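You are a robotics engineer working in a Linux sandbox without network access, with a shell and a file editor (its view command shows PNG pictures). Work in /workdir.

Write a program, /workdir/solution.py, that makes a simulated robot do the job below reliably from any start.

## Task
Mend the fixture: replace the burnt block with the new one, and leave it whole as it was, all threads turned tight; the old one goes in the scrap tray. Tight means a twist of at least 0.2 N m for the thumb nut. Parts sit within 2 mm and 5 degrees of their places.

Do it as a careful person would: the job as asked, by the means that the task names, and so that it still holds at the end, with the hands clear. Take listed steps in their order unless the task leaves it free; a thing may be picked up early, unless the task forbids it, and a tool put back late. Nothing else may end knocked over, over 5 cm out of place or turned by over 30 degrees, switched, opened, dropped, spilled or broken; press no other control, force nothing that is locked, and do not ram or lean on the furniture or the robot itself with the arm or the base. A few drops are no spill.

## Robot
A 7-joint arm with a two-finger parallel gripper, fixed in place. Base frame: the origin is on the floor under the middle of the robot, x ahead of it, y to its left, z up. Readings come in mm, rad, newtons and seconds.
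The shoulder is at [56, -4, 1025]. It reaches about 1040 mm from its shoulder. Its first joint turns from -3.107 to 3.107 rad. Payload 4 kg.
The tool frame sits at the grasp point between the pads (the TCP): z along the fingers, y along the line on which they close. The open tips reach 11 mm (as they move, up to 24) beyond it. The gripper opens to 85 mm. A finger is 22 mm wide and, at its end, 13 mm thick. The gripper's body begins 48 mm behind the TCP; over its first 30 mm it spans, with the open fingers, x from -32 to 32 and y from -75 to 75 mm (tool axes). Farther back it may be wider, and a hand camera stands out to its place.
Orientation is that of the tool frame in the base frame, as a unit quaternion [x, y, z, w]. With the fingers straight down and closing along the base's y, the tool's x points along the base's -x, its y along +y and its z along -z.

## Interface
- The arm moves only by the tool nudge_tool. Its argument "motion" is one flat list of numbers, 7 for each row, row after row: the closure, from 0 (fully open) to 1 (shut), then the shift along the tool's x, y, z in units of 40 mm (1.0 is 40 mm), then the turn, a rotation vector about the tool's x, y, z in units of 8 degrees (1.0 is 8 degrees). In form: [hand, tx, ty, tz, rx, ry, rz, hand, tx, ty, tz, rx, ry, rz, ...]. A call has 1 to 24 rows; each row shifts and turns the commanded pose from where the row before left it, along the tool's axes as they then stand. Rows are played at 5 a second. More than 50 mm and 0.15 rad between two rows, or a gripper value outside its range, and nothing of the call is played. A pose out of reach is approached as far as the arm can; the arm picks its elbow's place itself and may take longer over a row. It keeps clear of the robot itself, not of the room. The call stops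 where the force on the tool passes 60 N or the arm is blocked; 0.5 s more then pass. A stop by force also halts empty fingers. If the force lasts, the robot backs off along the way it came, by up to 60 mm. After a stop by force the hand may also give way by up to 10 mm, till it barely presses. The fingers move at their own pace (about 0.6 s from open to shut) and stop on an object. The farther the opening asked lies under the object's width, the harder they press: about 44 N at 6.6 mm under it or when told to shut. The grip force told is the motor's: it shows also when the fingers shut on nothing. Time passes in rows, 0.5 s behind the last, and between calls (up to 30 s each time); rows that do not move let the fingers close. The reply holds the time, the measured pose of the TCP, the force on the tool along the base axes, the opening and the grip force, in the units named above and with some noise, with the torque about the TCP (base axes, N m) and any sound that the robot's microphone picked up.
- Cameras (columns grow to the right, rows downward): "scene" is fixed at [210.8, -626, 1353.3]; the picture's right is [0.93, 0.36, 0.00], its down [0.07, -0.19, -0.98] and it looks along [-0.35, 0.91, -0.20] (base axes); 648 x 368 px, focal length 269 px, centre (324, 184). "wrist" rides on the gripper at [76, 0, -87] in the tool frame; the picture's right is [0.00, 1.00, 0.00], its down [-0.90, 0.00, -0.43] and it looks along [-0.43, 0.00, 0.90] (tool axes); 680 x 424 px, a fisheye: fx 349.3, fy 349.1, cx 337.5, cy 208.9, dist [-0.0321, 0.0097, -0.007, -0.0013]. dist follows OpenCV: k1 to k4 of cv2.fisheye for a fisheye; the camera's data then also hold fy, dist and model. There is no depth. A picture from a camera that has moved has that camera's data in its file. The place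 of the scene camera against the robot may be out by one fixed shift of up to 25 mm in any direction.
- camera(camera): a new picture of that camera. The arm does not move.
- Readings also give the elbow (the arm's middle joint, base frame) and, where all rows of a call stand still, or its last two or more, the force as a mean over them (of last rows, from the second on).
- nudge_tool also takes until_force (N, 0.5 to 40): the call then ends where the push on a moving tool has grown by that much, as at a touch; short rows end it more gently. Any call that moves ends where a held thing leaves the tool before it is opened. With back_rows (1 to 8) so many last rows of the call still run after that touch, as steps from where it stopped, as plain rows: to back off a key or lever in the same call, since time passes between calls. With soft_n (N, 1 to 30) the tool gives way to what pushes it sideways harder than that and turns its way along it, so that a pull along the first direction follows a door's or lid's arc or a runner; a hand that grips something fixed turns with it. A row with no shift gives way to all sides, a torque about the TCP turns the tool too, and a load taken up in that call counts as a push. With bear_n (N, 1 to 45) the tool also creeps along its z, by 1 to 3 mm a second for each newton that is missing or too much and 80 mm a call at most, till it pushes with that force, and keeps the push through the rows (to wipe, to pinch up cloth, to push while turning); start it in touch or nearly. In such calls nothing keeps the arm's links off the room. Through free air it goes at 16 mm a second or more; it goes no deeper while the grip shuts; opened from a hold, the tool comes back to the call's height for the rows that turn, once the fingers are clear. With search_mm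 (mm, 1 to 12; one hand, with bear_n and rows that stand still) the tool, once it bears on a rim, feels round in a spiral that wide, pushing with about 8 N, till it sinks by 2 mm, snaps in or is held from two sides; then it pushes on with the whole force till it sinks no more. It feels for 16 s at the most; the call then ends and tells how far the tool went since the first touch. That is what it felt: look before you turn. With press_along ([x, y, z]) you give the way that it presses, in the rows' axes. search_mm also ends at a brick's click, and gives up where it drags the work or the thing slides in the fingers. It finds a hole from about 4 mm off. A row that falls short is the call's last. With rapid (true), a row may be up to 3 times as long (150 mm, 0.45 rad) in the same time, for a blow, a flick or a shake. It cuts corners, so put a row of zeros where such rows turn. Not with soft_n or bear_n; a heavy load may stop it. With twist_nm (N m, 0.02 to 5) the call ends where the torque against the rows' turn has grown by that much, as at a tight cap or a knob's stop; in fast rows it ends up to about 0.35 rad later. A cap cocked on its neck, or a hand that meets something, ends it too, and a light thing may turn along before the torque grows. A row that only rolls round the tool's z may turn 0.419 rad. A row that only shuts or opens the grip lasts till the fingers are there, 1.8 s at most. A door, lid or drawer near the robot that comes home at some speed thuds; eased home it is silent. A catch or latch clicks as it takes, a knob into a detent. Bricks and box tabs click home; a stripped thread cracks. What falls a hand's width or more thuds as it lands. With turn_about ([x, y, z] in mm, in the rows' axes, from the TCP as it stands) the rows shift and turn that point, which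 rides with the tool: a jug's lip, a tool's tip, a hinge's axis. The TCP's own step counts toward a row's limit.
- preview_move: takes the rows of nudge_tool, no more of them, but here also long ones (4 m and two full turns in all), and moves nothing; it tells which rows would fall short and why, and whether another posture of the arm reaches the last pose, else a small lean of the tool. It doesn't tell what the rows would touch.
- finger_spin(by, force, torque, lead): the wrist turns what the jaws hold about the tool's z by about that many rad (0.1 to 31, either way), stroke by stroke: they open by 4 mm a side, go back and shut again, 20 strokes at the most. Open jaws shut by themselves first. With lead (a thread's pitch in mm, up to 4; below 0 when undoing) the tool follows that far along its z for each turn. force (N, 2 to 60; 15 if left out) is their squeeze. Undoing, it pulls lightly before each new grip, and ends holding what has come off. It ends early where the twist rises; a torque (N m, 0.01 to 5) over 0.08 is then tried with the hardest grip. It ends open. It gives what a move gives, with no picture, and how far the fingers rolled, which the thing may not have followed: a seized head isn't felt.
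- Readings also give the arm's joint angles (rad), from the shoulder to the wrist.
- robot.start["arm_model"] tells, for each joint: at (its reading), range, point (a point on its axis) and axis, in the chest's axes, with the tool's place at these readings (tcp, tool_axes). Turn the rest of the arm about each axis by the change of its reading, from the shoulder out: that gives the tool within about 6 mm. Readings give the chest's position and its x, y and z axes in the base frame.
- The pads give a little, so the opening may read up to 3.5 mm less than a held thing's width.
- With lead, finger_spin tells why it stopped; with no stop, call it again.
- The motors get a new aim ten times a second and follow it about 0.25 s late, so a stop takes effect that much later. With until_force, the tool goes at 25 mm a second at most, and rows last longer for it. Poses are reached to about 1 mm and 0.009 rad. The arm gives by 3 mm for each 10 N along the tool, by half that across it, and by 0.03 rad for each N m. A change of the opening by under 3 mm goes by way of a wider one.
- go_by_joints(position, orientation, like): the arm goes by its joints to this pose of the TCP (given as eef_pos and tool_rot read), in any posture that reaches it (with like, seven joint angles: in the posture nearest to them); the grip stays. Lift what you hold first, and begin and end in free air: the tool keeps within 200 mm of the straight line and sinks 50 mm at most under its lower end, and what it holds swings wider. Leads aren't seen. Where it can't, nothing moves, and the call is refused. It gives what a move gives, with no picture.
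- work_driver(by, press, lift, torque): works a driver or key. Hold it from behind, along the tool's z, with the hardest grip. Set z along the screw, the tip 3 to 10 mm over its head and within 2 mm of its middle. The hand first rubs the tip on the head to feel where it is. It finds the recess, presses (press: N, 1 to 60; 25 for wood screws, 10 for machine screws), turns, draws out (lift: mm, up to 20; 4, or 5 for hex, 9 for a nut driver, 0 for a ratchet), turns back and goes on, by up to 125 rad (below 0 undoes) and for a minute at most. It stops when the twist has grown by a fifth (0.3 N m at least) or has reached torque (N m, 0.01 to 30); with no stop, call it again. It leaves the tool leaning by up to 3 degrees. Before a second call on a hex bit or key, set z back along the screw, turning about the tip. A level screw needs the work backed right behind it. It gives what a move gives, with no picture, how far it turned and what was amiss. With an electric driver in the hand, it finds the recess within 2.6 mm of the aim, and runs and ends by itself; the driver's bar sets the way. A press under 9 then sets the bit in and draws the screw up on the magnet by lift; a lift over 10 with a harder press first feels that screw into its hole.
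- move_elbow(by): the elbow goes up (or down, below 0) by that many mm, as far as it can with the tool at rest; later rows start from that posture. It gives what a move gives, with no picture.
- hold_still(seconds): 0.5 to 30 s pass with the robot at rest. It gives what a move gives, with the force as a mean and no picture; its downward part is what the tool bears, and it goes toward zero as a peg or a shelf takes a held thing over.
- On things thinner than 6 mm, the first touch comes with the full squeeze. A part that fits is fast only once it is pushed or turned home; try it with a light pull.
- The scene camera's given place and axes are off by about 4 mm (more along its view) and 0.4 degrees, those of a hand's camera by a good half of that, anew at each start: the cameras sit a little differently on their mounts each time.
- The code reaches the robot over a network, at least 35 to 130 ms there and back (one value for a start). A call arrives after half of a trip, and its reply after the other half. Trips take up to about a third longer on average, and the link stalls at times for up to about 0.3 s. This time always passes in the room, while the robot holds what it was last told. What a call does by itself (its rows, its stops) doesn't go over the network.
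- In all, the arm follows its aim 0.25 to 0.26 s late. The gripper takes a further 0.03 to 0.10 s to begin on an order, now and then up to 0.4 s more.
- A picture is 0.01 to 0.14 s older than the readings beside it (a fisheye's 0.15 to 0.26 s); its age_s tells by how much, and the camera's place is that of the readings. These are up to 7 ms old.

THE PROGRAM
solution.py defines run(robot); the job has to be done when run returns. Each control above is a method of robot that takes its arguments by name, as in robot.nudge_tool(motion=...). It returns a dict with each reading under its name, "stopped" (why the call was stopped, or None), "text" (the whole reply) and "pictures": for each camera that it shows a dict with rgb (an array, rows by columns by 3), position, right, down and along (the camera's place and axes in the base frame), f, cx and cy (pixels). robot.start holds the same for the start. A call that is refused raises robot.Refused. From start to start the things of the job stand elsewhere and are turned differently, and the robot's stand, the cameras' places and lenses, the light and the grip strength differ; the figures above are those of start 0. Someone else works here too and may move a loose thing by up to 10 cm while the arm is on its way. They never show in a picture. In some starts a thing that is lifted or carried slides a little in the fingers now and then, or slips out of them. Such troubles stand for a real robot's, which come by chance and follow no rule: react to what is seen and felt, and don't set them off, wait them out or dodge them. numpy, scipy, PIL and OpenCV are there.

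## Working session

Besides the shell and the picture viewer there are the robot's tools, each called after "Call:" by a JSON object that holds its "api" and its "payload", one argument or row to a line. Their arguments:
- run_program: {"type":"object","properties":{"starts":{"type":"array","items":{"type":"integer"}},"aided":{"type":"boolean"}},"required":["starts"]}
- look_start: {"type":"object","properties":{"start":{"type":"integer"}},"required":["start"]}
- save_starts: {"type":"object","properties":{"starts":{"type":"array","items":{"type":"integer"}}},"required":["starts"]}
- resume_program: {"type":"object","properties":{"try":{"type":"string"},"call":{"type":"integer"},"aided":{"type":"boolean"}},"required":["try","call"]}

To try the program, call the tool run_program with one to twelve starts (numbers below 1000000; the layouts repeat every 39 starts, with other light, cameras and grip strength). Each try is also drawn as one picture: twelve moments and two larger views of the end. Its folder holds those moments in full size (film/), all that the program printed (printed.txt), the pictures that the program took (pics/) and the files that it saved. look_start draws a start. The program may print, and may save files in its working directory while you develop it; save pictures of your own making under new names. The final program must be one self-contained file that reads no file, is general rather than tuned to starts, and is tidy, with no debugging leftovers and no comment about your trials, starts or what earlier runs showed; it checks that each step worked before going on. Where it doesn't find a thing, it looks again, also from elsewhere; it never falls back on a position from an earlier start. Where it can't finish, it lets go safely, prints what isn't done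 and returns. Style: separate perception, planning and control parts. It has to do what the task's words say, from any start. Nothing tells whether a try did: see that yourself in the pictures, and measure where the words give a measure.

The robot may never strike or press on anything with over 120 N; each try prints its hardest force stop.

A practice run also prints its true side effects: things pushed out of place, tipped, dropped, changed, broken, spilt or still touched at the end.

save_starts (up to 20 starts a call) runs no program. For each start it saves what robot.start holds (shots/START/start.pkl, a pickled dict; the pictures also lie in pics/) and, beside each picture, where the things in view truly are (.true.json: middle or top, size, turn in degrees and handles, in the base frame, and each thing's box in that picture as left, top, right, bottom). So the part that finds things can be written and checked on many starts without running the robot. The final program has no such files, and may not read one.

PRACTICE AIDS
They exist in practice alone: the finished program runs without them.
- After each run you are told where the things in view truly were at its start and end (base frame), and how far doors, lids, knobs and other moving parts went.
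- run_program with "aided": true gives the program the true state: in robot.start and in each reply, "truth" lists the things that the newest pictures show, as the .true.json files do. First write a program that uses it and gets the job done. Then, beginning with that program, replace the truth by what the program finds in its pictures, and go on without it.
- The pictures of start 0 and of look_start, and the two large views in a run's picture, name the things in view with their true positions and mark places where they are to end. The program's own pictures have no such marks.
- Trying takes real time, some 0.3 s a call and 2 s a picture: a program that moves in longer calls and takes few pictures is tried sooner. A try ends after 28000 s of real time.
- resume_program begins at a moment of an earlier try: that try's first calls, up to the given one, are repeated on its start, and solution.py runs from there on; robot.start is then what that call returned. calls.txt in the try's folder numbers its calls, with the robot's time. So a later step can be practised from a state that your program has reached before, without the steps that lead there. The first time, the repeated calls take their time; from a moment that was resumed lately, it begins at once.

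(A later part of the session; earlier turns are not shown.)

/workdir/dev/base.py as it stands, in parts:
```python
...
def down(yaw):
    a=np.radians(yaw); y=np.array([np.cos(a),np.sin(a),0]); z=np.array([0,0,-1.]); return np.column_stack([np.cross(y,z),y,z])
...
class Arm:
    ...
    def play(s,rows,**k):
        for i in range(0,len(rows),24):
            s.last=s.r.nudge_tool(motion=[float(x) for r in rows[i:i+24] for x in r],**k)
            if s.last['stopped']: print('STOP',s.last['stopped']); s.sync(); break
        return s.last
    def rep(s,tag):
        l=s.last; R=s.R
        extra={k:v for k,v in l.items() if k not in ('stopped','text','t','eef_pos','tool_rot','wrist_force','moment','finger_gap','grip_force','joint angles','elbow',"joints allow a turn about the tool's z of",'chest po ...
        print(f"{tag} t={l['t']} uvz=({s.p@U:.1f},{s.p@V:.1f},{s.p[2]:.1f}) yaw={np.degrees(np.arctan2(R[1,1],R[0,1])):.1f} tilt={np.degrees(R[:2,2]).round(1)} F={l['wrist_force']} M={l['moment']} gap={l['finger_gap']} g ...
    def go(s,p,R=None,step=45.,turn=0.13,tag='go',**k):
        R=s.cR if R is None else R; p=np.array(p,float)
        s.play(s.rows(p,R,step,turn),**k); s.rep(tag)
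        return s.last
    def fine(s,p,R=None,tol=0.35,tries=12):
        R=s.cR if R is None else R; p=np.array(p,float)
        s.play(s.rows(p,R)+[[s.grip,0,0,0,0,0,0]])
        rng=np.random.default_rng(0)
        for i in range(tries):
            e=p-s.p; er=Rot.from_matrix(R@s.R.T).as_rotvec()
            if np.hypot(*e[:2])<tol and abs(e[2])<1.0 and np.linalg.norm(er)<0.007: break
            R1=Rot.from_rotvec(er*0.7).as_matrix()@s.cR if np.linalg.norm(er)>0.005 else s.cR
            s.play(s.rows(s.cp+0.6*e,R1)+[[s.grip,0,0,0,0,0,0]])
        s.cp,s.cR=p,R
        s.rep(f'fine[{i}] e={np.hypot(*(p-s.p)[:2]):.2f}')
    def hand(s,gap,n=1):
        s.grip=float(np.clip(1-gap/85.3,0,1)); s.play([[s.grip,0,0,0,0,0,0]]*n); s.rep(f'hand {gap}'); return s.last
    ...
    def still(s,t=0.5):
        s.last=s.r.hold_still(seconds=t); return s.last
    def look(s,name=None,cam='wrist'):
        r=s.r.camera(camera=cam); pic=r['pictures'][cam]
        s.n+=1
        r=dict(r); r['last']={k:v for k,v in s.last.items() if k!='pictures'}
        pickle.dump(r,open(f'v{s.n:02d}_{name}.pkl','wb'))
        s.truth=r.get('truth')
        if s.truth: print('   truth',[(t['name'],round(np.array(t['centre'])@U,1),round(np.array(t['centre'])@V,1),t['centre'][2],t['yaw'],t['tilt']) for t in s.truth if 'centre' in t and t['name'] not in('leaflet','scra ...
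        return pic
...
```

Call:
{"api": "resume_program", "payload": {
  "try": "005_start35",
  "call": 55,
  "aided": true
}}

```text
start 35: the program ran to its end; ended at 290 s after 40 calls; force stops 0; side effects: none; picture: runs/006_start35/film.png
truly, at the start (base frame, mm): new block middle [439.0, 417.0, 763.0], turned -139.0 degrees; clamp plate middle [278.0, 462.0, 795.0], turned -45.0 degrees; thumb nut middle [245.0, 494.0, 807.0], turned -45.0 degrees; thumb nut middle [310.0, 429.0, 807.0], turned -45.0 degrees; burnt block middle [278.0, 462.0, 798.0], turned -45.0 degrees; scrap tray top [559.0, 300.0, 754.0], turned -16.0 degrees; leaflet middle [70.0, 788.0, 883.0], turned -32.0 degrees
truly, at the end (base frame, mm): new block middle [439.0, 417.0, 763.0], turned -139.0 degrees; clamp plate middle [278.0, 462.0, 795.0], turned -45.0 degrees; thumb nut middle [245.0, 494.0, 807.0], turned -60.0 degrees; thumb nut middle [368.0, 506.0, 793.0], turned -47.0 degrees; burnt block middle [278.0, 462.0, 798.0], turned -45.0 degrees; scrap tray top [559.0, 300.0, 754.0], turned -16.0 degrees; scrap tray middle [559.0, 300.0, 765.0], turned -16.0 degrees; leaflet middle [70.0, 788.0, 883.0], turned -32.0 degrees
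ut', np.float64(-176.1), np.float64(522.6), 807.0, -45.0, 0), ('thumb nut', np.float64(-108.9), np.float64(618.0), 793.0, -45.0, 0), ('burnt block', np.float64(-130.1), np.float64(523.3), 798.0, -45.0, 0)]
go t=276.9 uvz=(-176.0,523.3,826.6) yaw=-157.6 tilt=[-0.8 -1. ] F=[5.3, 15.6, -42.0] M=[0.38, -0.13, 0.18] gap=26.5 gf=37.6 q7=2.986 
STOP stopped in row 3: the held thing left the tool; the commanded pose is now the measured one
go t=278.2 uvz=(-215.4,553.9,867.8) yaw=-157.3 tilt=[1.  0.6] F=[0.0, 1.2, -0.4] M=[0.0, 0.04, -0.02] gap=20.5 gf=0.1 q7=3.061 {'out of reach, approached as far as the arm can': 'row 2 (row 2: joint 7 at its end (1 is at the shoulder); short by 18.0 mm and 0.0 rad)', 'stopped in row 3': 'the held thing left the tool; the commanded pose is now the measured one'}
go t=280.8 uvz=(-150.8,618.2,817.5) yaw=134.8 tilt=[-0.2 -0.2] F=[-0.3, 0.4, -0.2] M=[-0.04, 0.03, -0.02] gap=20.5 gf=0.0 q7=2.129 
STOP stopped in row 13: the force on the tool changed by as much as was asked; the commanded pose now lies on the row's line, as far along as the tool got
go t=283.9 uvz=(-152.0,617.7,809.1) yaw=134.9 tilt=[0. 0.] F=[-0.5, 0.2, -0.6] M=[-0.01, -0.02, 0.02] gap=20.5 gf=0.3 q7=2.128 {'stopped in row 13': "the force on the tool changed by as much as was asked; the commanded pose now lies on the row's line, as far along as the tool got"}
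touch t=284.9 uvz=(-152.0,617.8,809.1) yaw=134.9 tilt=[0. 0.] F=[-0.5, -0.6, 0.5] M=[-0.01, -0.01, -0.01] gap=20.5 gf=0.0 q7=2.128 {'mean force': [0.27, -0.02, 0.45]}
hand 40 t=285.9 uvz=(-149.8,617.9,808.7) yaw=134.7 tilt=[ 0.1 -0.2] F=[1.9, -1.5, -1.0] M=[-0.04, 0.0, -0.03] gap=40.7 gf=0.0 q7=2.128 {'mean force': [1.78, -2.1, 0.24]}
go t=286.8 uvz=(-152.6,618.2,860.5) yaw=135.0 tilt=[-0.   0.1] F=[-0.1, -0.4, -0.6] M=[0.0, 0.0, -0.01] gap=40.4 gf=0.0 q7=2.154 
hand 85 t=288.0 uvz=(-152.6,618.2,860.6) yaw=135.0 tilt=[-0.   0.1] F=[0.3, 0.1, -0.7] M=[-0.02, -0.01, 0.03] gap=84.5 gf=0.0 q7=2.154 {'mean force': [0.32, 0.16, 0.18]}
go t=289.3 uvz=(-128.8,522.1,860.6) yaw=135.0 tilt=[0.1 0.1] F=[-0.2, 0.6, 0.0] M=[0.0, -0.03, 0.0] gap=84.5 gf=0.1 q7=1.866 
   truth [('new block', np.float64(15.6), np.float64(605.3), 763.0, -139.0, 0), ('clamp plate', np.float64(-130.1), np.float64(523.3), 795.0, -45.0, 0), ('thumb nut', np.float64(-176.1), np.float64(522.6), 807.0, -60.0, 0), ('thumb nut', np.float64(-97.6), np.float64(618.0), 793.0, -47.0, 0), ('burnt block', np.float64(-130.1), np.float64(523.3), 798.0, -45.0, 0)]
```

```bash
cd /workdir; d=$(ls -d runs/* | tail -1); echo $d; cat $d/printed.txt | sed 's/np.float64//g' | cut -c1-190 | grep -vE "^(hand|still|STOP)"
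```

```text
runs/006_start35
go t=250.7 uvz=(-84.0,523.1,859.1) yaw=135.2 tilt=[-0.   0.1] F=[-0.4, -0.1, -1.5] M=[-0.01, 0.03, -0.01] gap=26.6 gf=47.9 q7=2.292 
   truth [('new block', (15.6), (605.3), 763.0, -139.0, 0), ('clamp plate', (-130.1), (523.3), 795.0, -45.0, 0), ('thumb nut', (-176.1), (522.6), 807.0, -45.0, 0), ('thumb nut', (-83.4), (52
go t=252.0 uvz=(-108.6,617.2,858.3) yaw=135.3 tilt=[-0.   0.1] F=[-0.4, -0.3, -0.2] M=[0.02, 0.01, 0.02] gap=26.6 gf=48.1 q7=2.431 
go t=252.9 uvz=(-108.6,617.6,816.8) yaw=135.3 tilt=[-0.   0.1] F=[0.2, 0.3, -0.9] M=[0.0, -0.01, 0.01] gap=26.6 gf=47.9 q7=2.407 
go t=254.8 uvz=(-109.3,617.9,813.7) yaw=135.3 tilt=[-0.2  0.2] F=[-1.1, 1.4, -0.5] M=[-0.02, 0.02, 0.04] gap=26.6 gf=47.9 q7=2.407 {'stopped in row 7': "the force on the tool changed by as m
touch t=255.8 uvz=(-109.2,617.8,813.8) yaw=135.3 tilt=[-0.2  0.2] F=[-2.2, 1.7, -0.5] M=[0.0, -0.02, -0.01] gap=26.6 gf=47.4 q7=2.409 {'mean force': [-1.79, 1.73, 0.21]}
go t=257.7 uvz=(-106.6,618.5,860.5) yaw=134.9 tilt=[ 0.  -0.1] F=[0.8, 0.1, -0.8] M=[-0.02, 0.0, -0.01] gap=40.5 gf=0.0 q7=2.435 
   truth [('new block', (15.6), (605.3), 763.0, -139.0, 0), ('clamp plate', (-130.1), (523.3), 795.0, -45.0, 0), ('thumb nut', (-176.1), (522.6), 807.0, -45.0, 0), ('thumb nut', (-108.9), (6
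go t=259.1 uvz=(-175.1,522.8,860.2) yaw=134.9 tilt=[ 0.2 -0.2] F=[0.7, 0.5, 0.5] M=[0.0, -0.03, 0.0] gap=40.5 gf=0.0 q7=2.171 
go t=262.1 uvz=(-174.8,523.8,859.6) yaw=-153.1 tilt=[-0.  -0.3] F=[-0.1, 0.2, -0.6] M=[-0.02, -0.02, -0.04] gap=40.5 gf=0.0 q7=3.061 {'out of reach, approached as far as the arm can': 'row 1
fine[11] e=1.27 t=272.0 uvz=(-175.8,524.2,826.5) yaw=-152.7 tilt=[ 0.1 -0.3] F=[0.2, 0.0, -0.3] M=[-0.01, 0.0, 0.01] gap=40.5 gf=0.2 q7=3.063 {'out of reach, approached as far as the arm can
turned t=273.7 uvz=(-176.0,523.2,826.4) yaw=-152.5 tilt=[-0.1 -0.4] F=[-2.9, -0.7, 0.3] M=[-0.05, -0.03, -0.01] gap=26.5 gf=37.0 q7=3.063 {'out of reach, approached as far as the arm can': '
pull t=276.1 uvz=(-176.0,523.2,826.4) yaw=-152.5 tilt=[-0.1 -0.5] F=[-2.2, -1.8, -1.0] M=[-0.02, -0.06, 0.04] gap=26.5 gf=36.3 q7=3.063 {'mean force': [-2.78, -0.79, -1.54]}
off
   truth [('new block', (15.6), (605.3), 763.0, -139.0, 0), ('clamp plate', (-130.1), (523.3), 795.0, -45.0, 0), ('thumb nut', (-176.1), (522.6), 807.0, -45.0, 0), ('thumb nut', (-108.9), (6
go t=276.9 uvz=(-176.0,523.3,826.6) yaw=-157.6 tilt=[-0.8 -1. ] F=[5.3, 15.6, -42.0] M=[0.38, -0.13, 0.18] gap=26.5 gf=37.6 q7=2.986 
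go t=278.2 uvz=(-215.4,553.9,867.8) yaw=-157.3 tilt=[1.  0.6] F=[0.0, 1.2, -0.4] M=[0.0, 0.04, -0.02] gap=20.5 gf=0.1 q7=3.061 {'out of reach, approached as far as the arm can': 'row 2 (row 
go t=280.8 uvz=(-150.8,618.2,817.5) yaw=134.8 tilt=[-0.2 -0.2] F=[-0.3, 0.4, -0.2] M=[-0.04, 0.03, -0.02] gap=20.5 gf=0.0 q7=2.129 
go t=283.9 uvz=(-152.0,617.7,809.1) yaw=134.9 tilt=[0. 0.] F=[-0.5, 0.2, -0.6] M=[-0.01, -0.02, 0.02] gap=20.5 gf=0.3 q7=2.128 {'stopped in row 13': "the force on the tool changed by as much
touch t=284.9 uvz=(-152.0,617.8,809.1) yaw=134.9 tilt=[0. 0.] F=[-0.5, -0.6, 0.5] M=[-0.01, -0.01, -0.01] gap=20.5 gf=0.0 q7=2.128 {'mean force': [0.27, -0.02, 0.45]}
go t=286.8 uvz=(-152.6,618.2,860.5) yaw=135.0 tilt=[-0.   0.1] F=[-0.1, -0.4, -0.6] M=[0.0, 0.0, -0.01] gap=40.4 gf=0.0 q7=2.154 
go t=289.3 uvz=(-128.8,522.1,860.6) yaw=135.0 tilt=[0.1 0.1] F=[-0.2, 0.6, 0.0] M=[0.0, -0.03, 0.0] gap=84.5 gf=0.1 q7=1.866 
   truth [('new block', (15.6), (605.3), 763.0, -139.0, 0), ('clamp plate', (-130.1), (523.3), 795.0, -45.0, 0), ('thumb nut', (-176.1), (522.6), 807.0, -60.0, 0), ('thumb nut', (-97.6), (61
```

```bash
cd /workdir; python3 - <<'E'
s=open('dev/base.py').read()
s=s.replace("""    def fine(s""","""    def turn(s,deg,rise=0.,**k):
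        n=int(np.ceil(abs(np.radians(deg))/0.41))
        s.cR=Rot.from_euler('z',deg,degrees=True).as_matrix()@s.cR; s.cp=s.cp+Z*rise
        s.play([[s.grip,0,0,-rise/n/40,0,0,-deg/n/8]]*n,**k); s.rep(f'turn {deg}')
    def fine(s""")
s=s.replace("round(np.array(t['centre'])@U,1),round(np.array(t['centre'])@V,1)","round(float(np.array(t['centre'])@U),1),round(float(np.array(t['centre'])@V),1)").replace("[(t['name'],","[(t['name'][:5],")
s=s.replace("print('STOP',s.last['stopped'])","print('STOP',s.last['stopped'][:70])").replace("'truth','pictures','arm_model')}","'truth','pictures','arm_model') and not k.startswith('stopped in')}")
open('dev/base.py','w').write(s)
E
cat > dev/p4.py <<'E'
def run(robot):
    a=Arm(robot,grip=1-20/85.3)
    c=-130*U+523*V
    R=down(135)
    a.go(c+U*46+Z*860,R); a.turn(-180); R=down(-45)
    park=c+U*22+V*95
    a.go(park+Z*860,R); a.go(park+Z*818,R); a.go(park+Z*805,R,step=1,until_force=3)
    a.hand(35); a.go(park+Z*860,R); a.look('parked')
    n=c-U*46
    a.go(n+Z*860,R); a.turn(-135)
    a.fine(n+Z*826,down(-180))
    for i in range(12):
        a.hand(20)
        a.turn(270,0.75)
        a.play([[a.grip,0,0,-2/40,0,0,0]]+[[a.grip,0,0,0,0,0,0]]*3); a.rep('pull')
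        if a.last['mean force'][2]>-2 and i>4:
            print('off'); a.cp=a.cp+Z*2; break
        a.play([[a.grip,0,0,2/40,0,0,0]])
        a.hand(36)
        a.turn(-270)
    a.look('off')
    a.go(n+Z*860); a.turn(-135)
    park=c-U*22+V*95
    a.go(park+Z*860,R); a.go(park+Z*818,R); a.go(park+Z*805,R,step=1,until_force=3)
    a.hand(35); a.go(park+Z*860,R); a.hand(85); a.go(c+Z*860,R); a.still(); a.look('nonuts')
    a.turn(-90); R=down(-135); a.still(); a.look('nonuts')
    a.hand(50); a.fine(c+Z*812,R); a.hand(29); a.look('plateheld')
    a.go(c+Z*830,step=2); a.still(); a.look('plateup')
    a.go(c+Z*860); a.still(); a.look('plateup')
    park=c+V*45
    a.go(park+Z*860);a.go(park+Z*825);a.go(park+Z*800,R,step=1,until_force=3);a.look('platedown')
    a.hand(46); a.go(park+Z*860); a.hand(85); a.go(c+Z*850); a.still(); a.look('noplate')
    a.turn(90); a.still(); a.look('noplate')
    a.turn(-90); a.hand(40); a.fine(c+Z*817,R); a.hand(13); a.look('blockheld')
    a.go(c+Z*827,step=2); a.still(); a.look('blockup')
    a.go(c+Z*860); a.still(); a.look('blockup')
    t=np.array([559,300,0.])
    a.go(t+Z*860); a.look('tray'); a.go(t+Z*800); a.go(t+Z*780,step=1,until_force=3); a.hand(35); a.go(t+Z*870); a.hand(85)
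    a.go(c+Z*870); a.go(c+Z*835); a.still(); a.look('bare')
    a.turn(90); a.still(); a.look('bare')
    a.go(c+Z*835-V*40); a.still(); a.look('bare')
    a.go(c+Z*835+V*30); a.still(); a.look('bare')
E
cat dev/base.py dev/p4.py > solution.py
```

```text
(no output)
```

Call:
{"api": "resume_program", "payload": {
  "try": "005_start35",
  "call": 55,
  "aided": true
}}

```text
start 35: the program ran to its end; ended at 457 s after 144 calls; force stops 0; side effects: none; picture: runs/007_start35/film.png
truly, at the start (base frame, mm): new block middle [439.0, 417.0, 763.0], turned -139.0 degrees; clamp plate middle [278.0, 462.0, 795.0], turned -45.0 degrees; thumb nut middle [245.0, 494.0, 807.0], turned -45.0 degrees; thumb nut middle [310.0, 429.0, 807.0], turned -45.0 degrees; burnt block middle [278.0, 462.0, 798.0], turned -45.0 degrees; scrap tray top [559.0, 300.0, 754.0], turned -16.0 degrees; leaflet middle [70.0, 788.0, 883.0], turned -32.0 degrees
truly, at the end (base frame, mm): new block middle [439.0, 417.0, 763.0], turned -139.0 degrees; clamp plate middle [298.0, 483.0, 795.0], turned -45.0 degrees; thumb nut middle [329.0, 545.0, 793.0], turned 90.0 degrees; thumb nut middle [362.0, 512.0, 793.0], turned 135.0 degrees; burnt block middle [560.0, 301.0, 767.0], turned -45.0 degrees; scrap tray top [559.0, 300.0, 754.0], turned -16.0 degrees; scrap tray middle [559.0, 300.0, 765.0], turned -16.0 degrees; leaflet middle [70.0, 788.0, 883.0], turned -32.0 degrees
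ilt=[-0.2  0.2] F=[-0.2, -0.5, 1.1] M=[-0.01, -0.01, -0.03] gap=18.4 gf=28.2 q7=-0.744 
   truth [('new b', 15.6, 605.3, 763.0, -139.0, 0), ('clamp', -130.8, 552.3, 795.0, -45.0, 21), ('burnt', 182.4, 609.5, 839.0, -45.0, 3)]
go t=439.9 uvz=(183.4,608.9,798.9) yaw=-135.0 tilt=[-0.1  0.1] F=[-1.0, 0.4, -0.4] M=[0.0, -0.01, 0.05] gap=18.4 gf=28.0 q7=-0.7 
STOP stopped in row 15: the force on the tool changed by as much as was ask
go t=443.4 uvz=(183.2,608.9,787.6) yaw=-135.0 tilt=[0.  0.1] F=[-0.6, -0.9, 0.5] M=[-0.03, -0.02, 0.02] gap=18.4 gf=27.4 q7=-0.696 
hand 35 t=444.4 uvz=(183.2,608.9,787.5) yaw=-135.0 tilt=[ 0. -0.] F=[-0.6, 0.4, -0.1] M=[0.0, 0.02, -0.01] gap=35.1 gf=0.0 q7=-0.696 {'mean force': [-0.12, 0.08, -0.11]}
go t=445.5 uvz=(181.9,605.4,869.5) yaw=-134.9 tilt=[0.2 0.2] F=[-0.4, 0.3, -0.2] M=[-0.01, -0.03, 0.01] gap=35.1 gf=0.0 q7=-0.742 
hand 85 t=446.7 uvz=(182.2,605.8,869.5) yaw=-134.9 tilt=[0.2 0.2] F=[0.3, -0.2, -0.1] M=[-0.01, 0.0, -0.02] gap=85.2 gf=0.0 q7=-0.744 {'mean force': [0.11, 0.08, -0.06]}
go t=448.8 uvz=(-130.2,522.6,871.0) yaw=-135.0 tilt=[ 0.1 -0. ] F=[-0.2, 0.6, 0.3] M=[-0.02, 0.02, 0.01] gap=85.2 gf=0.0 q7=-1.204 
go t=449.6 uvz=(-129.3,523.0,835.4) yaw=-135.0 tilt=[-0.3 -0. ] F=[-0.3, 0.5, 0.2] M=[0.0, -0.02, -0.01] gap=85.2 gf=0.0 q7=-1.161 
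   truth [('new b', 15.6, 605.3, 763.0, -139.0, 0), ('clamp', -130.8, 552.3, 795.0, -45.0, 21), ('thumb', -152.7, 618.0, 793.0, 90.0, 0), ('thumb', -106.1, 618.0, 793.0, 135.0, 0)]
turn 90 t=452.4 uvz=(-129.8,523.2,835.7) yaw=-44.6 tilt=[-0.2  0.2] F=[0.3, 0.5, -0.8] M=[0.0, 0.04, 0.01] gap=85.2 gf=0.0 q7=-0.302 
   truth [('new b', 15.6, 605.3, 763.0, -139.0, 0), ('clamp', -130.8, 552.3, 795.0, -45.0, 21), ('thumb', -152.7, 618.0, 793.0, 90.0, 0), ('thumb', -106.1, 618.0, 793.0, 135.0, 0), ('burnt', 183.1, 608.8, 767.0, -45.0, 0)]
go t=454.3 uvz=(-130.0,481.9,834.8) yaw=-45.0 tilt=[-0.2  0.2] F=[-0.4, -0.5, 1.2] M=[0.04, -0.01, 0.0] gap=85.2 gf=0.1 q7=-0.333 
   truth [('new b', 15.6, 605.3, 763.0, -139.0, 0), ('clamp', -130.8, 552.3, 795.0, -45.0, 21), ('thumb', -152.7, 618.0, 793.0, 90.0, 0), ('thumb', -106.1, 618.0, 793.0, 135.0, 0)]
go t=456.3 uvz=(-130.2,551.9,835.1) yaw=-44.8 tilt=[-0.2 -0.3] F=[-0.9, 0.7, 0.0] M=[0.0, 0.01, 0.0] gap=85.2 gf=0.0 q7=-0.295 
   truth [('new b', 15.6, 605.3, 763.0, -139.0, 0), ('clamp', -130.8, 552.3, 795.0, -45.0, 21), ('thumb', -152.7, 618.0, 793.0, 90.0, 0), ('thumb', -106.1, 618.0, 793.0, 135.0, 0), ('burnt', 183.1, 608.8, 767.0, -45.0, 0)]
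```

```bash
cd /workdir; d=$(ls -d runs/* | tail -1); echo $d; cat $d/printed.txt | cut -c1-200 | grep -vE "^(still|STOP|go|hand 36|hand 20|turn -270)"; ls $d/*.pkl | xargs -n1 basename | tr '\n' ' '
```

```text
runs/007_start35
turn -180 t=253.5 uvz=(-84.6,523.1,859.6) yaw=-44.4 tilt=[0.2 0.2] F=[-0.2, 0.5, 0.0] M=[-0.01, -0.01, 0.0] gap=26.6 gf=47.6 q7=0.572 
hand 35 t=258.4 uvz=(-108.1,618.2,815.2) yaw=-44.9 tilt=[-0.4  0.1] F=[0.4, 0.4, 1.1] M=[-0.01, -0.03, 0.02] gap=34.2 gf=0.0 q7=0.389 {'mean force': [-1.3, 0.71, 0.43]}
   truth [('new b', 15.6, 605.3, 763.0, -139.0, 0), ('clamp', -130.1, 523.3, 795.0, -45.0, 0), ('thumb', -107.5, 618.0, 793.0, 135.0, 0), ('burnt', -130.1, 523.3, 798.0, -45.0, 0)]
turn -135 t=264.9 uvz=(-176.5,523.0,860.7) yaw=-179.8 tilt=[ 0.2 -0.1] F=[0.5, 0.4, 0.0] M=[-0.04, 0.0, 0.01] gap=34.2 gf=0.0 q7=-1.915 
fine[7] e=0.17 t=272.5 uvz=(-176.1,522.9,826.1) yaw=-179.8 tilt=[0.2 0.3] F=[-0.1, 0.0, -0.1] M=[0.04, 0.01, 0.01] gap=34.2 gf=0.0 q7=-1.888 
turn 270 t=277.6 uvz=(-175.8,523.0,826.7) yaw=90.0 tilt=[0.3 0.2] F=[-0.6, 0.9, -0.6] M=[0.09, -0.1, -0.01] gap=26.0 gf=36.5 q7=1.22 
pull t=278.9 uvz=(-175.7,523.0,826.7) yaw=89.8 tilt=[0.2 0.3] F=[-1.7, 0.7, -3.8] M=[0.13, -0.11, 0.04] gap=26.0 gf=36.6 q7=1.218 {'mean force': [-0.66, 1.03, -3.76]}
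turn 270 t=291.4 uvz=(-176.1,522.8,827.7) yaw=90.1 tilt=[0.3 0.3] F=[-1.0, -0.1, -3.3] M=[0.06, -0.06, 0.03] gap=25.9 gf=37.3 q7=1.211 
pull t=292.8 uvz=(-176.1,522.8,827.7) yaw=89.9 tilt=[0.2 0.3] F=[-0.1, 0.0, -9.3] M=[0.18, -0.03, 0.03] gap=25.9 gf=37.4 q7=1.21 {'mean force': [-0.38, 0.2, -8.57]}
turn 270 t=304.3 uvz=(-176.4,522.5,829.7) yaw=90.3 tilt=[0.2 0.3] F=[-0.4, 1.5, -1.5] M=[0.06, -0.1, 0.03] gap=25.9 gf=37.3 q7=1.29 
pull t=305.6 uvz=(-176.3,522.5,829.7) yaw=90.3 tilt=[0.1 0.3] F=[0.0, 3.6, -4.4] M=[0.13, -0.04, 0.02] gap=25.9 gf=37.8 q7=1.29 {'mean force': [-0.12, 3.25, -4.32]}
turn 270 t=317.0 uvz=(-176.0,522.8,831.2) yaw=90.1 tilt=[0.3 0.2] F=[-1.1, -0.3, -0.8] M=[0.0, -0.12, 0.0] gap=26.3 gf=37.2 q7=1.276 
pull t=318.4 uvz=(-175.9,522.8,831.2) yaw=89.9 tilt=[0.2 0.2] F=[0.3, -0.2, -5.5] M=[0.11, -0.01, 0.04] gap=26.3 gf=36.8 q7=1.274 {'mean force': [-0.3, 0.3, -5.13]}
turn 270 t=329.5 uvz=(-175.7,523.2,832.0) yaw=90.3 tilt=[0.2 0.2] F=[-0.7, -0.1, -1.8] M=[0.02, -0.12, -0.02] gap=26.2 gf=36.9 q7=1.265 
pull t=330.8 uvz=(-175.7,523.2,832.0) yaw=90.2 tilt=[0.1 0.2] F=[-1.5, -0.1, -6.0] M=[-0.01, -0.05, 0.02] gap=26.2 gf=36.5 q7=1.265 {'mean force': [-0.36, 0.8, -5.23]}
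turn 270 t=341.9 uvz=(-175.9,522.7,833.4) yaw=90.3 tilt=[0.1 0.1] F=[-0.1, 0.3, -1.3] M=[0.02, -0.03, -0.01] gap=26.0 gf=37.1 q7=1.281 
pull t=343.3 uvz=(-175.9,522.7,833.4) yaw=90.2 tilt=[0.1 0.2] F=[-0.3, 0.1, -5.3] M=[0.13, -0.09, 0.02] gap=26.0 gf=36.7 q7=1.279 {'mean force': [-0.39, 0.12, -5.03]}
turn 270 t=354.6 uvz=(-176.2,522.6,834.3) yaw=90.2 tilt=[-0.   0.3] F=[-1.1, -1.0, 0.0] M=[0.01, -0.06, 0.02] gap=26.2 gf=37.5 q7=1.262 
pull t=355.9 uvz=(-176.1,522.6,834.3) yaw=90.2 tilt=[-0.1  0.3] F=[-2.0, -0.3, -4.2] M=[0.21, 0.02, 0.03] gap=26.2 gf=37.5 q7=1.264 {'mean force': [-2.71, -0.11, -4.45]}
turn 270 t=366.9 uvz=(-176.0,522.9,835.5) yaw=90.0 tilt=[0.2 0.2] F=[-0.5, -0.5, -0.7] M=[0.01, -0.1, -0.02] gap=26.0 gf=37.0 q7=1.276 
pull t=368.3 uvz=(-176.0,522.9,835.5) yaw=90.0 tilt=[0.2 0.2] F=[-0.6, -0.4, -6.1] M=[0.01, -0.01, 0.01] gap=26.0 gf=36.9 q7=1.276 {'mean force': [0.03, 0.71, -5.3]}
turn 270 t=379.6 uvz=(-175.9,523.1,836.7) yaw=90.0 tilt=[0.1 0. ] F=[-0.3, -0.4, -0.2] M=[-0.01, 0.03, 0.01] gap=25.9 gf=36.8 q7=1.218 
pull t=380.9 uvz=(-175.9,522.6,838.7) yaw=89.9 tilt=[ 0.1 -0. ] F=[0.2, 0.5, -0.2] M=[-0.03, 0.05, 0.0] gap=25.9 gf=36.7 q7=1.218 {'mean force': [-0.12, 0.03, -0.1]}
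off
   truth [('new b', 15.6, 605.3, 763.0, -139.0, 0), ('clamp', -130.1, 523.3, 795.0, -45.0, 0), ('thumb', -176.1, 522.6, 816.0, -135.0, 0), ('thumb', -107.5, 618.0, 793.0, 135.0, 0), ('burnt', -130.1, 
turn -135 t=384.0 uvz=(-175.4,523.3,864.2) yaw=-45.0 tilt=[0.1 0.3] F=[0.2, -0.2, 0.5] M=[0.01, -0.01, 0.03] gap=25.9 gf=37.0 q7=-0.082 
hand 35 t=391.2 uvz=(-151.5,617.8,816.7) yaw=-45.0 tilt=[0.1 0.3] F=[-0.1, -0.7, -0.3] M=[0.0, 0.0, 0.0] gap=35.2 gf=0.1 q7=-0.023 {'mean force': [0.08, -0.03, 0.02]}
hand 85 t=393.1 uvz=(-151.4,617.9,859.5) yaw=-45.0 tilt=[ 0.2 -0.4] F=[0.4, -0.3, 0.5] M=[0.04, 0.0, -0.01] gap=84.8 gf=0.0 q7=-0.054 {'mean force': [-0.17, 0.19, 0.03]}
   truth [('new b', 15.6, 605.3, 763.0, -139.0, 0), ('clamp', -130.1, 523.3, 795.0, -45.0, 0), ('thumb', -152.7, 618.0, 793.0, 90.0, 0), ('thumb', -106.1, 618.0, 793.0, 135.0, 0), ('burnt', -130.1, 52
turn -90 t=397.2 uvz=(-129.7,523.0,860.3) yaw=-135.2 tilt=[0.  0.1] F=[-0.1, -0.6, 0.4] M=[-0.03, -0.02, -0.01] gap=84.8 gf=0.0 q7=-1.178 
   truth [('new b', 15.6, 605.3, 763.0, -139.0, 0), ('clamp', -130.1, 523.3, 795.0, -45.0, 0), ('thumb', -152.7, 618.0, 793.0, 90.0, 0), ('thumb', -106.1, 618.0, 793.0, 135.0, 0), ('burnt', -130.1, 52
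hand 50 t=399.4 uvz=(-129.2,522.9,860.1) yaw=-134.9 tilt=[ 0. -0.] F=[0.2, -0.1, 0.7] M=[-0.01, -0.01, -0.02] gap=49.4 gf=0.1 q7=-1.173 {'mean force': [0.18, -0.07, 0.07]}
fine[1] e=0.26 t=401.5 uvz=(-130.0,523.3,811.5) yaw=-134.9 tilt=[ 0. -0.] F=[-0.7, -0.8, 0.6] M=[-0.01, 0.01, 0.0] gap=49.4 gf=0.1 q7=-1.129 
hand 29 t=403.0 uvz=(-129.9,523.2,811.4) yaw=-134.9 tilt=[ 0. -0.] F=[-0.9, 0.2, 0.0] M=[-0.02, 0.02, 0.01] gap=35.9 gf=46.8 q7=-1.129 {'mean force': [0.2, -0.18, 0.27]}
   truth [('new b', 15.6, 605.3, 763.0, -139.0, 0), ('clamp', -130.1, 523.3, 795.0, -45.0, 0), ('thumb', -152.7, 618.0, 793.0, 90.0, 0), ('thumb', -106.1, 618.0, 793.0, 135.0, 0), ('burnt', -130.1, 52
   truth [('new b', 15.6, 605.3, 763.0, -139.0, 0), ('clamp', -130.1, 523.3, 814.0, -45.0, 0), ('thumb', -152.7, 618.0, 793.0, 90.0, 0), ('thumb', -106.1, 618.0, 793.0, 135.0, 0), ('burnt', -130.1, 52
   truth [('new b', 15.6, 605.3, 763.0, -139.0, 0), ('clamp', -130.1, 523.3, 844.0, -45.0, 0), ('thumb', -152.7, 618.0, 793.0, 90.0, 0), ('thumb', -106.1, 618.0, 793.0, 135.0, 0)]
   truth [('new b', 15.6, 605.3, 763.0, -139.0, 0), ('clamp', -130.1, 568.5, 796.0, -45.0, 0), ('thumb', -152.7, 618.0, 793.0, 90.0, 0), ('thumb', -106.1, 618.0, 793.0, 135.0, 0), ('burnt', -130.1, 52
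hand 46 t=414.6 uvz=(-130.5,568.4,812.6) yaw=-134.9 tilt=[-0.1  0. ] F=[0.4, -0.1, 1.0] M=[0.0, 0.03, 0.03] gap=45.8 gf=0.0 q7=-1.187 {'mean force': [-0.28, 0.05, -0.19]}
hand 85 t=416.8 uvz=(-129.2,567.7,860.8) yaw=-134.9 tilt=[-0.1  0. ] F=[0.5, 0.4, 0.0] M=[0.02, -0.02, -0.01] gap=84.8 gf=0.0 q7=-1.227 {'mean force': [0.02, 0.1, -0.02]}
   truth [('new b', 15.6, 605.3, 763.0, -139.0, 0), ('clamp', -130.1, 568.5, 796.0, -45.0, 0), ('thumb', -152.7, 618.0, 793.0, 90.0, 0), ('thumb', -106.1, 618.0, 793.0, 135.0, 0), ('burnt', -129.4, 52
turn 90 t=420.6 uvz=(-129.8,523.3,850.3) yaw=-44.9 tilt=[0.1 0. ] F=[0.2, 0.8, -0.5] M=[0.02, 0.0, 0.01] gap=84.8 gf=0.0 q7=-0.291 
   truth [('new b', 15.6, 605.3, 763.0, -139.0, 0), ('clamp', -130.1, 568.5, 796.0, -45.0, 0), ('thumb', -152.7, 618.0, 793.0, 90.0, 0), ('thumb', -106.1, 618.0, 793.0, 135.0, 0), ('burnt', -129.4, 52
turn -90 t=423.3 uvz=(-130.3,523.0,850.7) yaw=-135.3 tilt=[0.  0.1] F=[0.2, 0.3, 0.3] M=[0.03, 0.03, -0.01] gap=84.8 gf=0.0 q7=-1.175 
hand 40 t=424.5 uvz=(-130.0,523.1,850.5) yaw=-135.2 tilt=[ 0. -0.] F=[0.4, 0.5, 0.1] M=[0.0, 0.0, 0.04] gap=40.2 gf=0.1 q7=-1.175 {'mean force': [-0.04, 0.39, -0.1]}
fine[5] e=0.31 t=430.4 uvz=(-129.8,523.3,816.5) yaw=-135.2 tilt=[0.  0.1] F=[-1.0, -2.0, 1.5] M=[0.01, -0.01, 0.01] gap=40.8 gf=0.0 q7=-1.138 
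hand 13 t=432.0 uvz=(-130.3,523.8,818.5) yaw=-135.0 tilt=[0.1 0.3] F=[-0.5, -1.1, 3.9] M=[-0.01, -0.01, 0.01] gap=18.4 gf=27.9 q7=-1.138 {'mean force': [-0.67, -1.38, 3.47]}
   truth [('new b', 15.6, 605.3, 763.0, -139.0, 0), ('clamp', -131.5, 554.4, 796.0, -45.0, 24), ('thumb', -152.7, 618.0, 793.0, 90.0, 0), ('thumb', -106.1, 618.0, 793.0, 135.0, 0), ('burnt', -130.1, 5
   truth [('new b', 15.6, 605.3, 763.0, -139.0, 0), ('clamp', -130.8, 552.3, 795.0, -45.0, 21), ('thumb', -152.7, 618.0, 793.0, 90.0, 0), ('thumb', -106.1, 618.0, 793.0, 135.0, 0), ('burnt', -129.4, 5
   truth [('new b', 15.6, 605.3, 763.0, -139.0, 0), ('clamp', -130.8, 552.3, 795.0, -45.0, 21), ('thumb', -152.7, 618.0, 793.0, 90.0, 0), ('thumb', -106.1, 618.0, 793.0, 135.0, 0), ('burnt', -130.1, 5
   truth [('new b', 15.6, 605.3, 763.0, -139.0, 0), ('clamp', -130.8, 552.3, 795.0, -45.0, 21), ('burnt', 182.4, 609.5, 839.0, -45.0, 3)]
hand 35 t=444.4 uvz=(183.2,608.9,787.5) yaw=-135.0 tilt=[ 0. -0.] F=[-0.6, 0.4, -0.1] M=[0.0, 0.02, -0.01] gap=35.1 gf=0.0 q7=-0.696 {'mean force': [-0.12, 0.08, -0.11]}
hand 85 t=446.7 uvz=(182.2,605.8,869.5) yaw=-134.9 tilt=[0.2 0.2] F=[0.3, -0.2, -0.1] M=[-0.01, 0.0, -0.02] gap=85.2 gf=0.0 q7=-0.744 {'mean force': [0.11, 0.08, -0.06]}
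   truth [('new b', 15.6, 605.3, 763.0, -139.0, 0), ('clamp', -130.8, 552.3, 795.0, -45.0, 21), ('thumb', -152.7, 618.0, 793.0, 90.0, 0), ('thumb', -106.1, 618.0, 793.0, 135.0, 0)]
turn 90 t=452.4 uvz=(-129.8,523.2,835.7) yaw=-44.6 tilt=[-0.2  0.2] F=[0.3, 0.5, -0.8] M=[0.0, 0.04, 0.01] gap=85.2 gf=0.0 q7=-0.302 
   truth [('new b', 15.6, 605.3, 763.0, -139.0, 0), ('clamp', -130.8, 552.3, 795.0, -45.0, 21), ('thumb', -152.7, 618.0, 793.0, 90.0, 0), ('thumb', -106.1, 618.0, 793.0, 135.0, 0), ('burnt', 183.1, 60
   truth [('new b', 15.6, 605.3, 763.0, -139.0, 0), ('clamp', -130.8, 552.3, 795.0, -45.0, 21), ('thumb', -152.7, 618.0, 793.0, 90.0, 0), ('thumb', -106.1, 618.0, 793.0, 135.0, 0)]
   truth [('new b', 15.6, 605.3, 763.0, -139.0, 0), ('clamp', -130.8, 552.3, 795.0, -45.0, 21), ('thumb', -152.7, 618.0, 793.0, 90.0, 0), ('thumb', -106.1, 618.0, 793.0, 135.0, 0), ('burnt', 183.1, 60
v01_parked.pkl v02_off.pkl v03_nonuts.pkl v04_nonuts.pkl v05_plateheld.pkl v06_plateup.pkl v07_plateup.pkl v08_platedown.pkl v09_noplate.pkl v10_noplate.pkl v11_blockheld.pkl v12_blockup.pkl v13_blockup.pkl v14_tray.pkl v15_bare.pkl v16_bare.pkl v17_bare.pkl v18_bare.pkl 
```

```bash
cd /workdir; cat > shp.py <<'E'
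import sys, cv2, numpy as np, pickle
# usage: shp.py out cols scale [x0,y0,x1,y1] pkls...
out,cols,sc=sys.argv[1],int(sys.argv[2]),float(sys.argv[3]); fs=sys.argv[4:]; box=None
if ',' in fs[0]: box=list(map(int,fs[0].split(','))); fs=fs[1:]
ims=[]
for f in fs:
    im=pickle.load(open(f,'rb'))['pictures']['wrist']['rgb'][...,::-1] if f.endswith('pkl') else cv2.imread(f)
    if box: im=im[box[1]:box[3],box[0]:box[2]]
    im=cv2.resize(im,None,fx=sc,fy=sc,interpolation=cv2.INTER_CUBIC if sc>1 else cv2.INTER_AREA)
    cv2.putText(im,f.split('/')[-1],(5,20),0,0.6,(0,255,255),1); ims.append(im)
h=max(i.shape[0] for i in ims); w=max(i.shape[1] for i in ims)
o=np.zeros(((len(ims)+cols-1)//cols*h,cols*w,3),np.uint8)
for i,im in enumerate(ims): o[i//cols*h:i//cols*h+im.shape[0], i%cols*w:i%cols*w+im.shape[1]]=im
cv2.imwrite(out,o)
E
d=runs/007_start35; python3 shp.py pics/a.png 3 1.5 130,20,550,340 $d/v03* $d/v04* $d/v05* $d/v07* $d/v09* $d/v10* $d/v13* $d/v15* $d/v16*
```

```text
(no output)
```

View /workdir/pics/a.png

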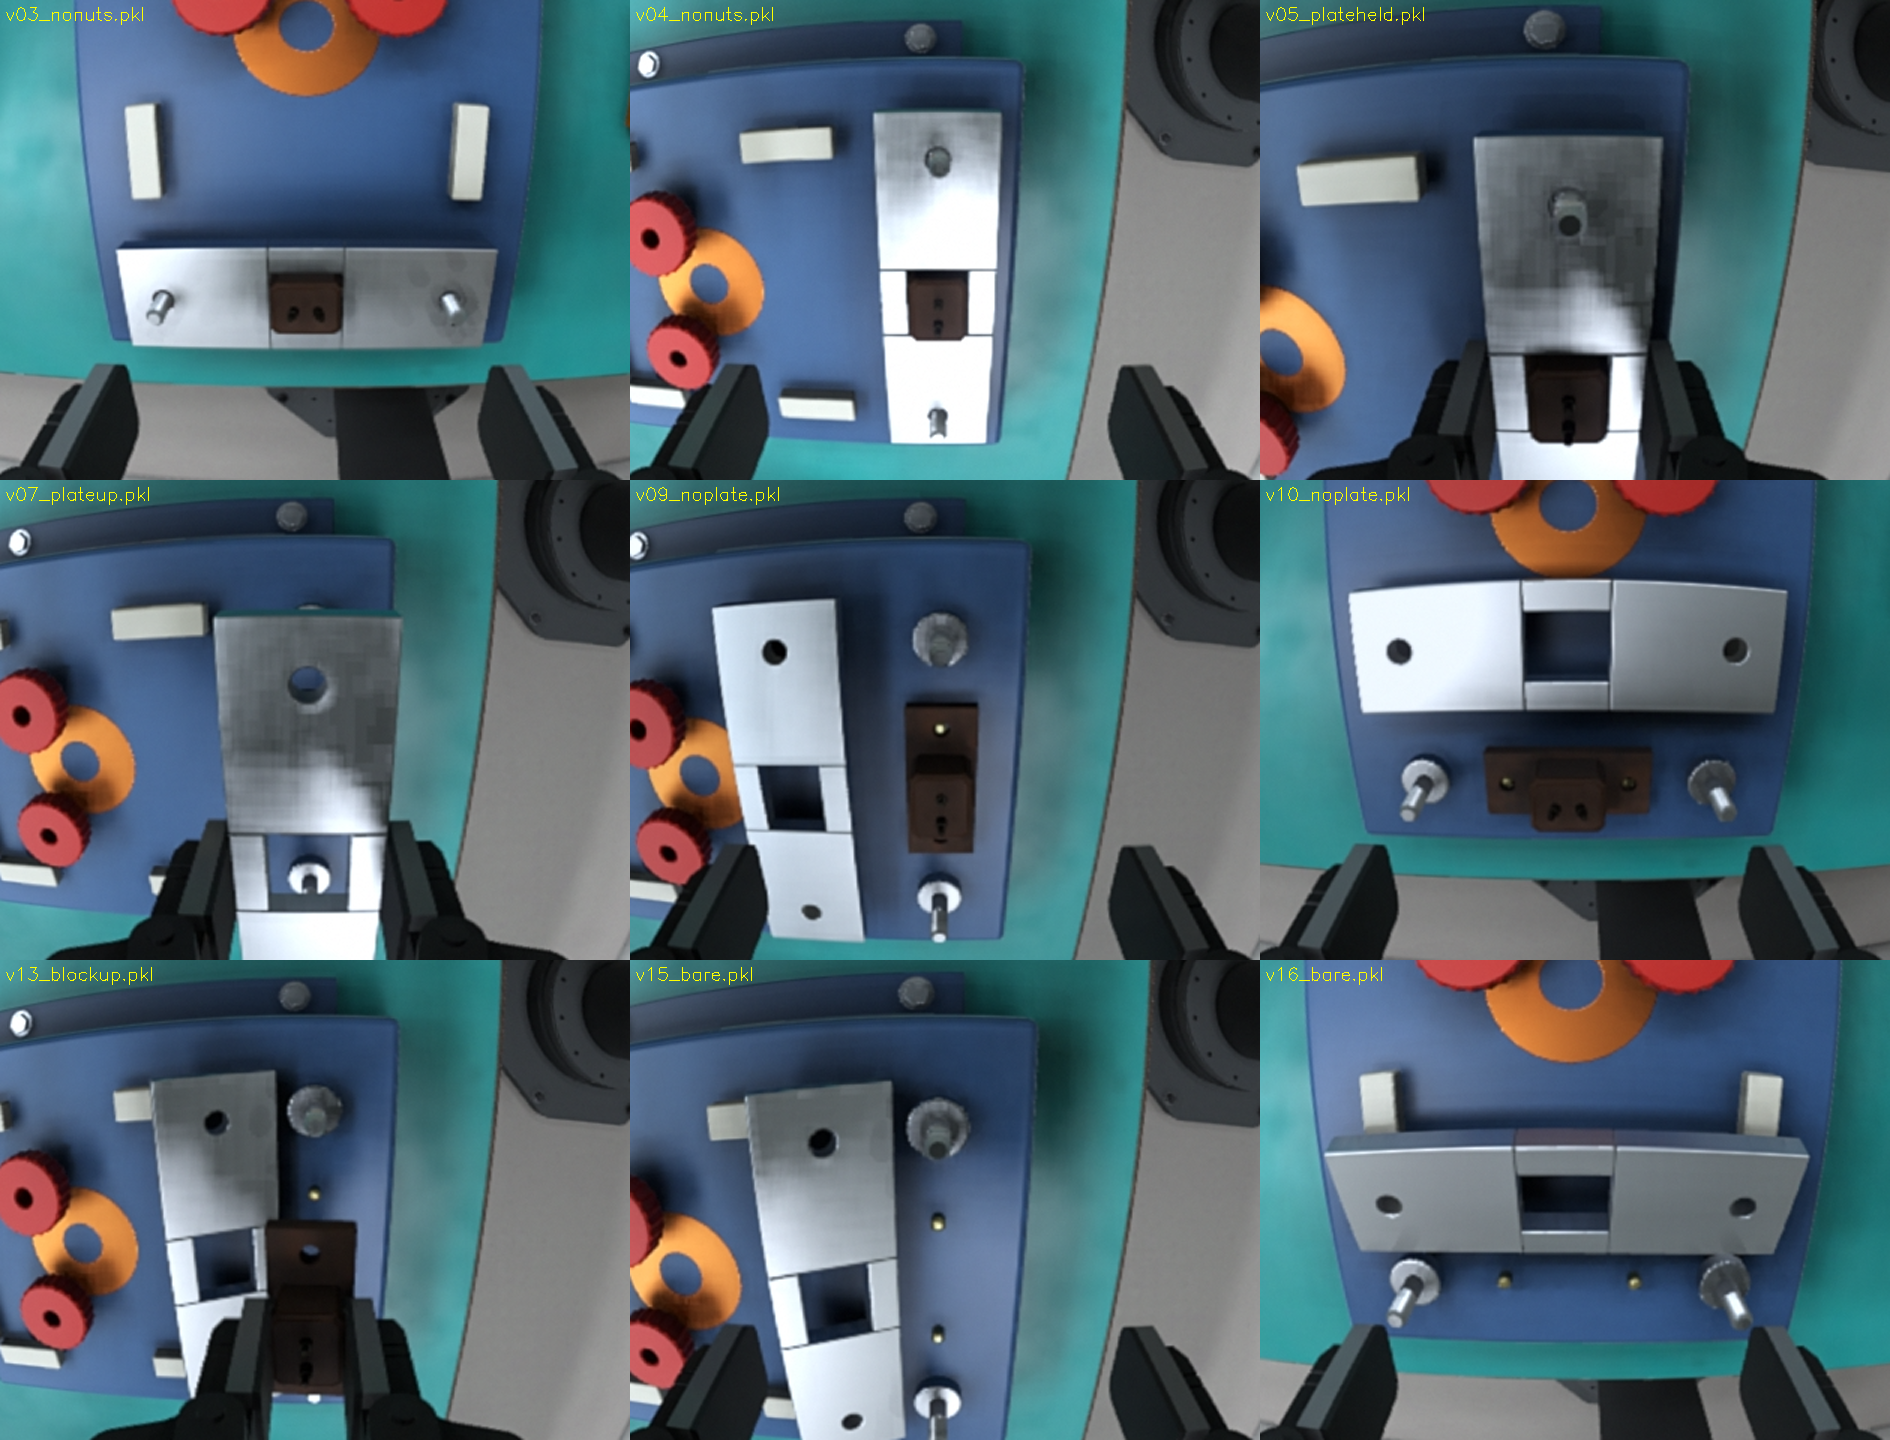

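```bash
cd /workdir; cat > vis.py <<'E'
import numpy as np, cv2, pickle
from scipy.spatial.transform import Rotation as Rot
U=np.array([1,-1,0])/2**.5; V=np.array([1,1,0])/2**.5; Z=np.array([0,0,1.])
def load(f):
    r=pickle.load(open(f,'rb')); return r['pictures']['wrist'], r
def project(pic,P):
    A=np.array([pic['right'],pic['down'],pic['along']]); q=(np.asarray(P,float)-pic['position'])@A.T
    r=np.hypot(q[...,0],q[...,1]); th=np.arctan2(r,q[...,2]); k=pic['dist']
    t2=th*th; d=th*(1+t2*(k[0]+t2*(k[1]+t2*(k[2]+t2*k[3]))))/np.maximum(r,1e-9)
    return np.stack([pic['f']*d*q[...,0]+pic['cx'],pic['fy']*d*q[...,1]+pic['cy']],-1)
def rect(pic,o,ex,ey,w,h,res,grid=10):
    xs=np.arange(-w,w,1/res); ys=np.arange(h,-h,-1/res)
    P=o+xs[None,:,None]*ex+ys[:,None,None]*ey
    uv=project(pic,P).astype(np.float32)
    im=cv2.remap(pic['rgb'],uv[...,0],uv[...,1],cv2.INTER_CUBIC)[...,::-1].copy()
    if grid:
        for x in range(-int(w//grid)*grid,int(w)+1,grid):
            for y in range(-int(h//grid)*grid,int(h)+1,grid):
                cv2.circle(im,(int(round((x+w)*res)),int(round((h-y)*res))),1 if (x%50 or y%50) else 3,(255,0,255),-1)
    return im
E
python3 - <<'E'
from vis import *
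c=-130*U+523*V
p,_=load('runs/005_start35/v01_far.pkl')
p2,_=load('runs/003_start35/v02_top.pkl')
a=rect(p2,c+V*50+Z*785,U,V,100,110,4)
p3,_=load('runs/007_start35/v10_noplate.pkl')
b=rect(p3,c+V*45+Z*800,U,V,70,25,8); 
b2=rect(p3,c+Z*791,U,V,70,25,8); 
p3,_=load('runs/007_start35/v18_bare.pkl')
b3=rect(p3,c+Z*785,U,V,70,25,8)
r=np.vstack([b,b2,b3]); a=np.vstack([a,np.zeros((r.shape[0]-a.shape[0],a.shape[1],3),np.uint8)])
cv2.imwrite('pics/a.png',np.hstack([a,r]))
E
```

```text
(no output)
```

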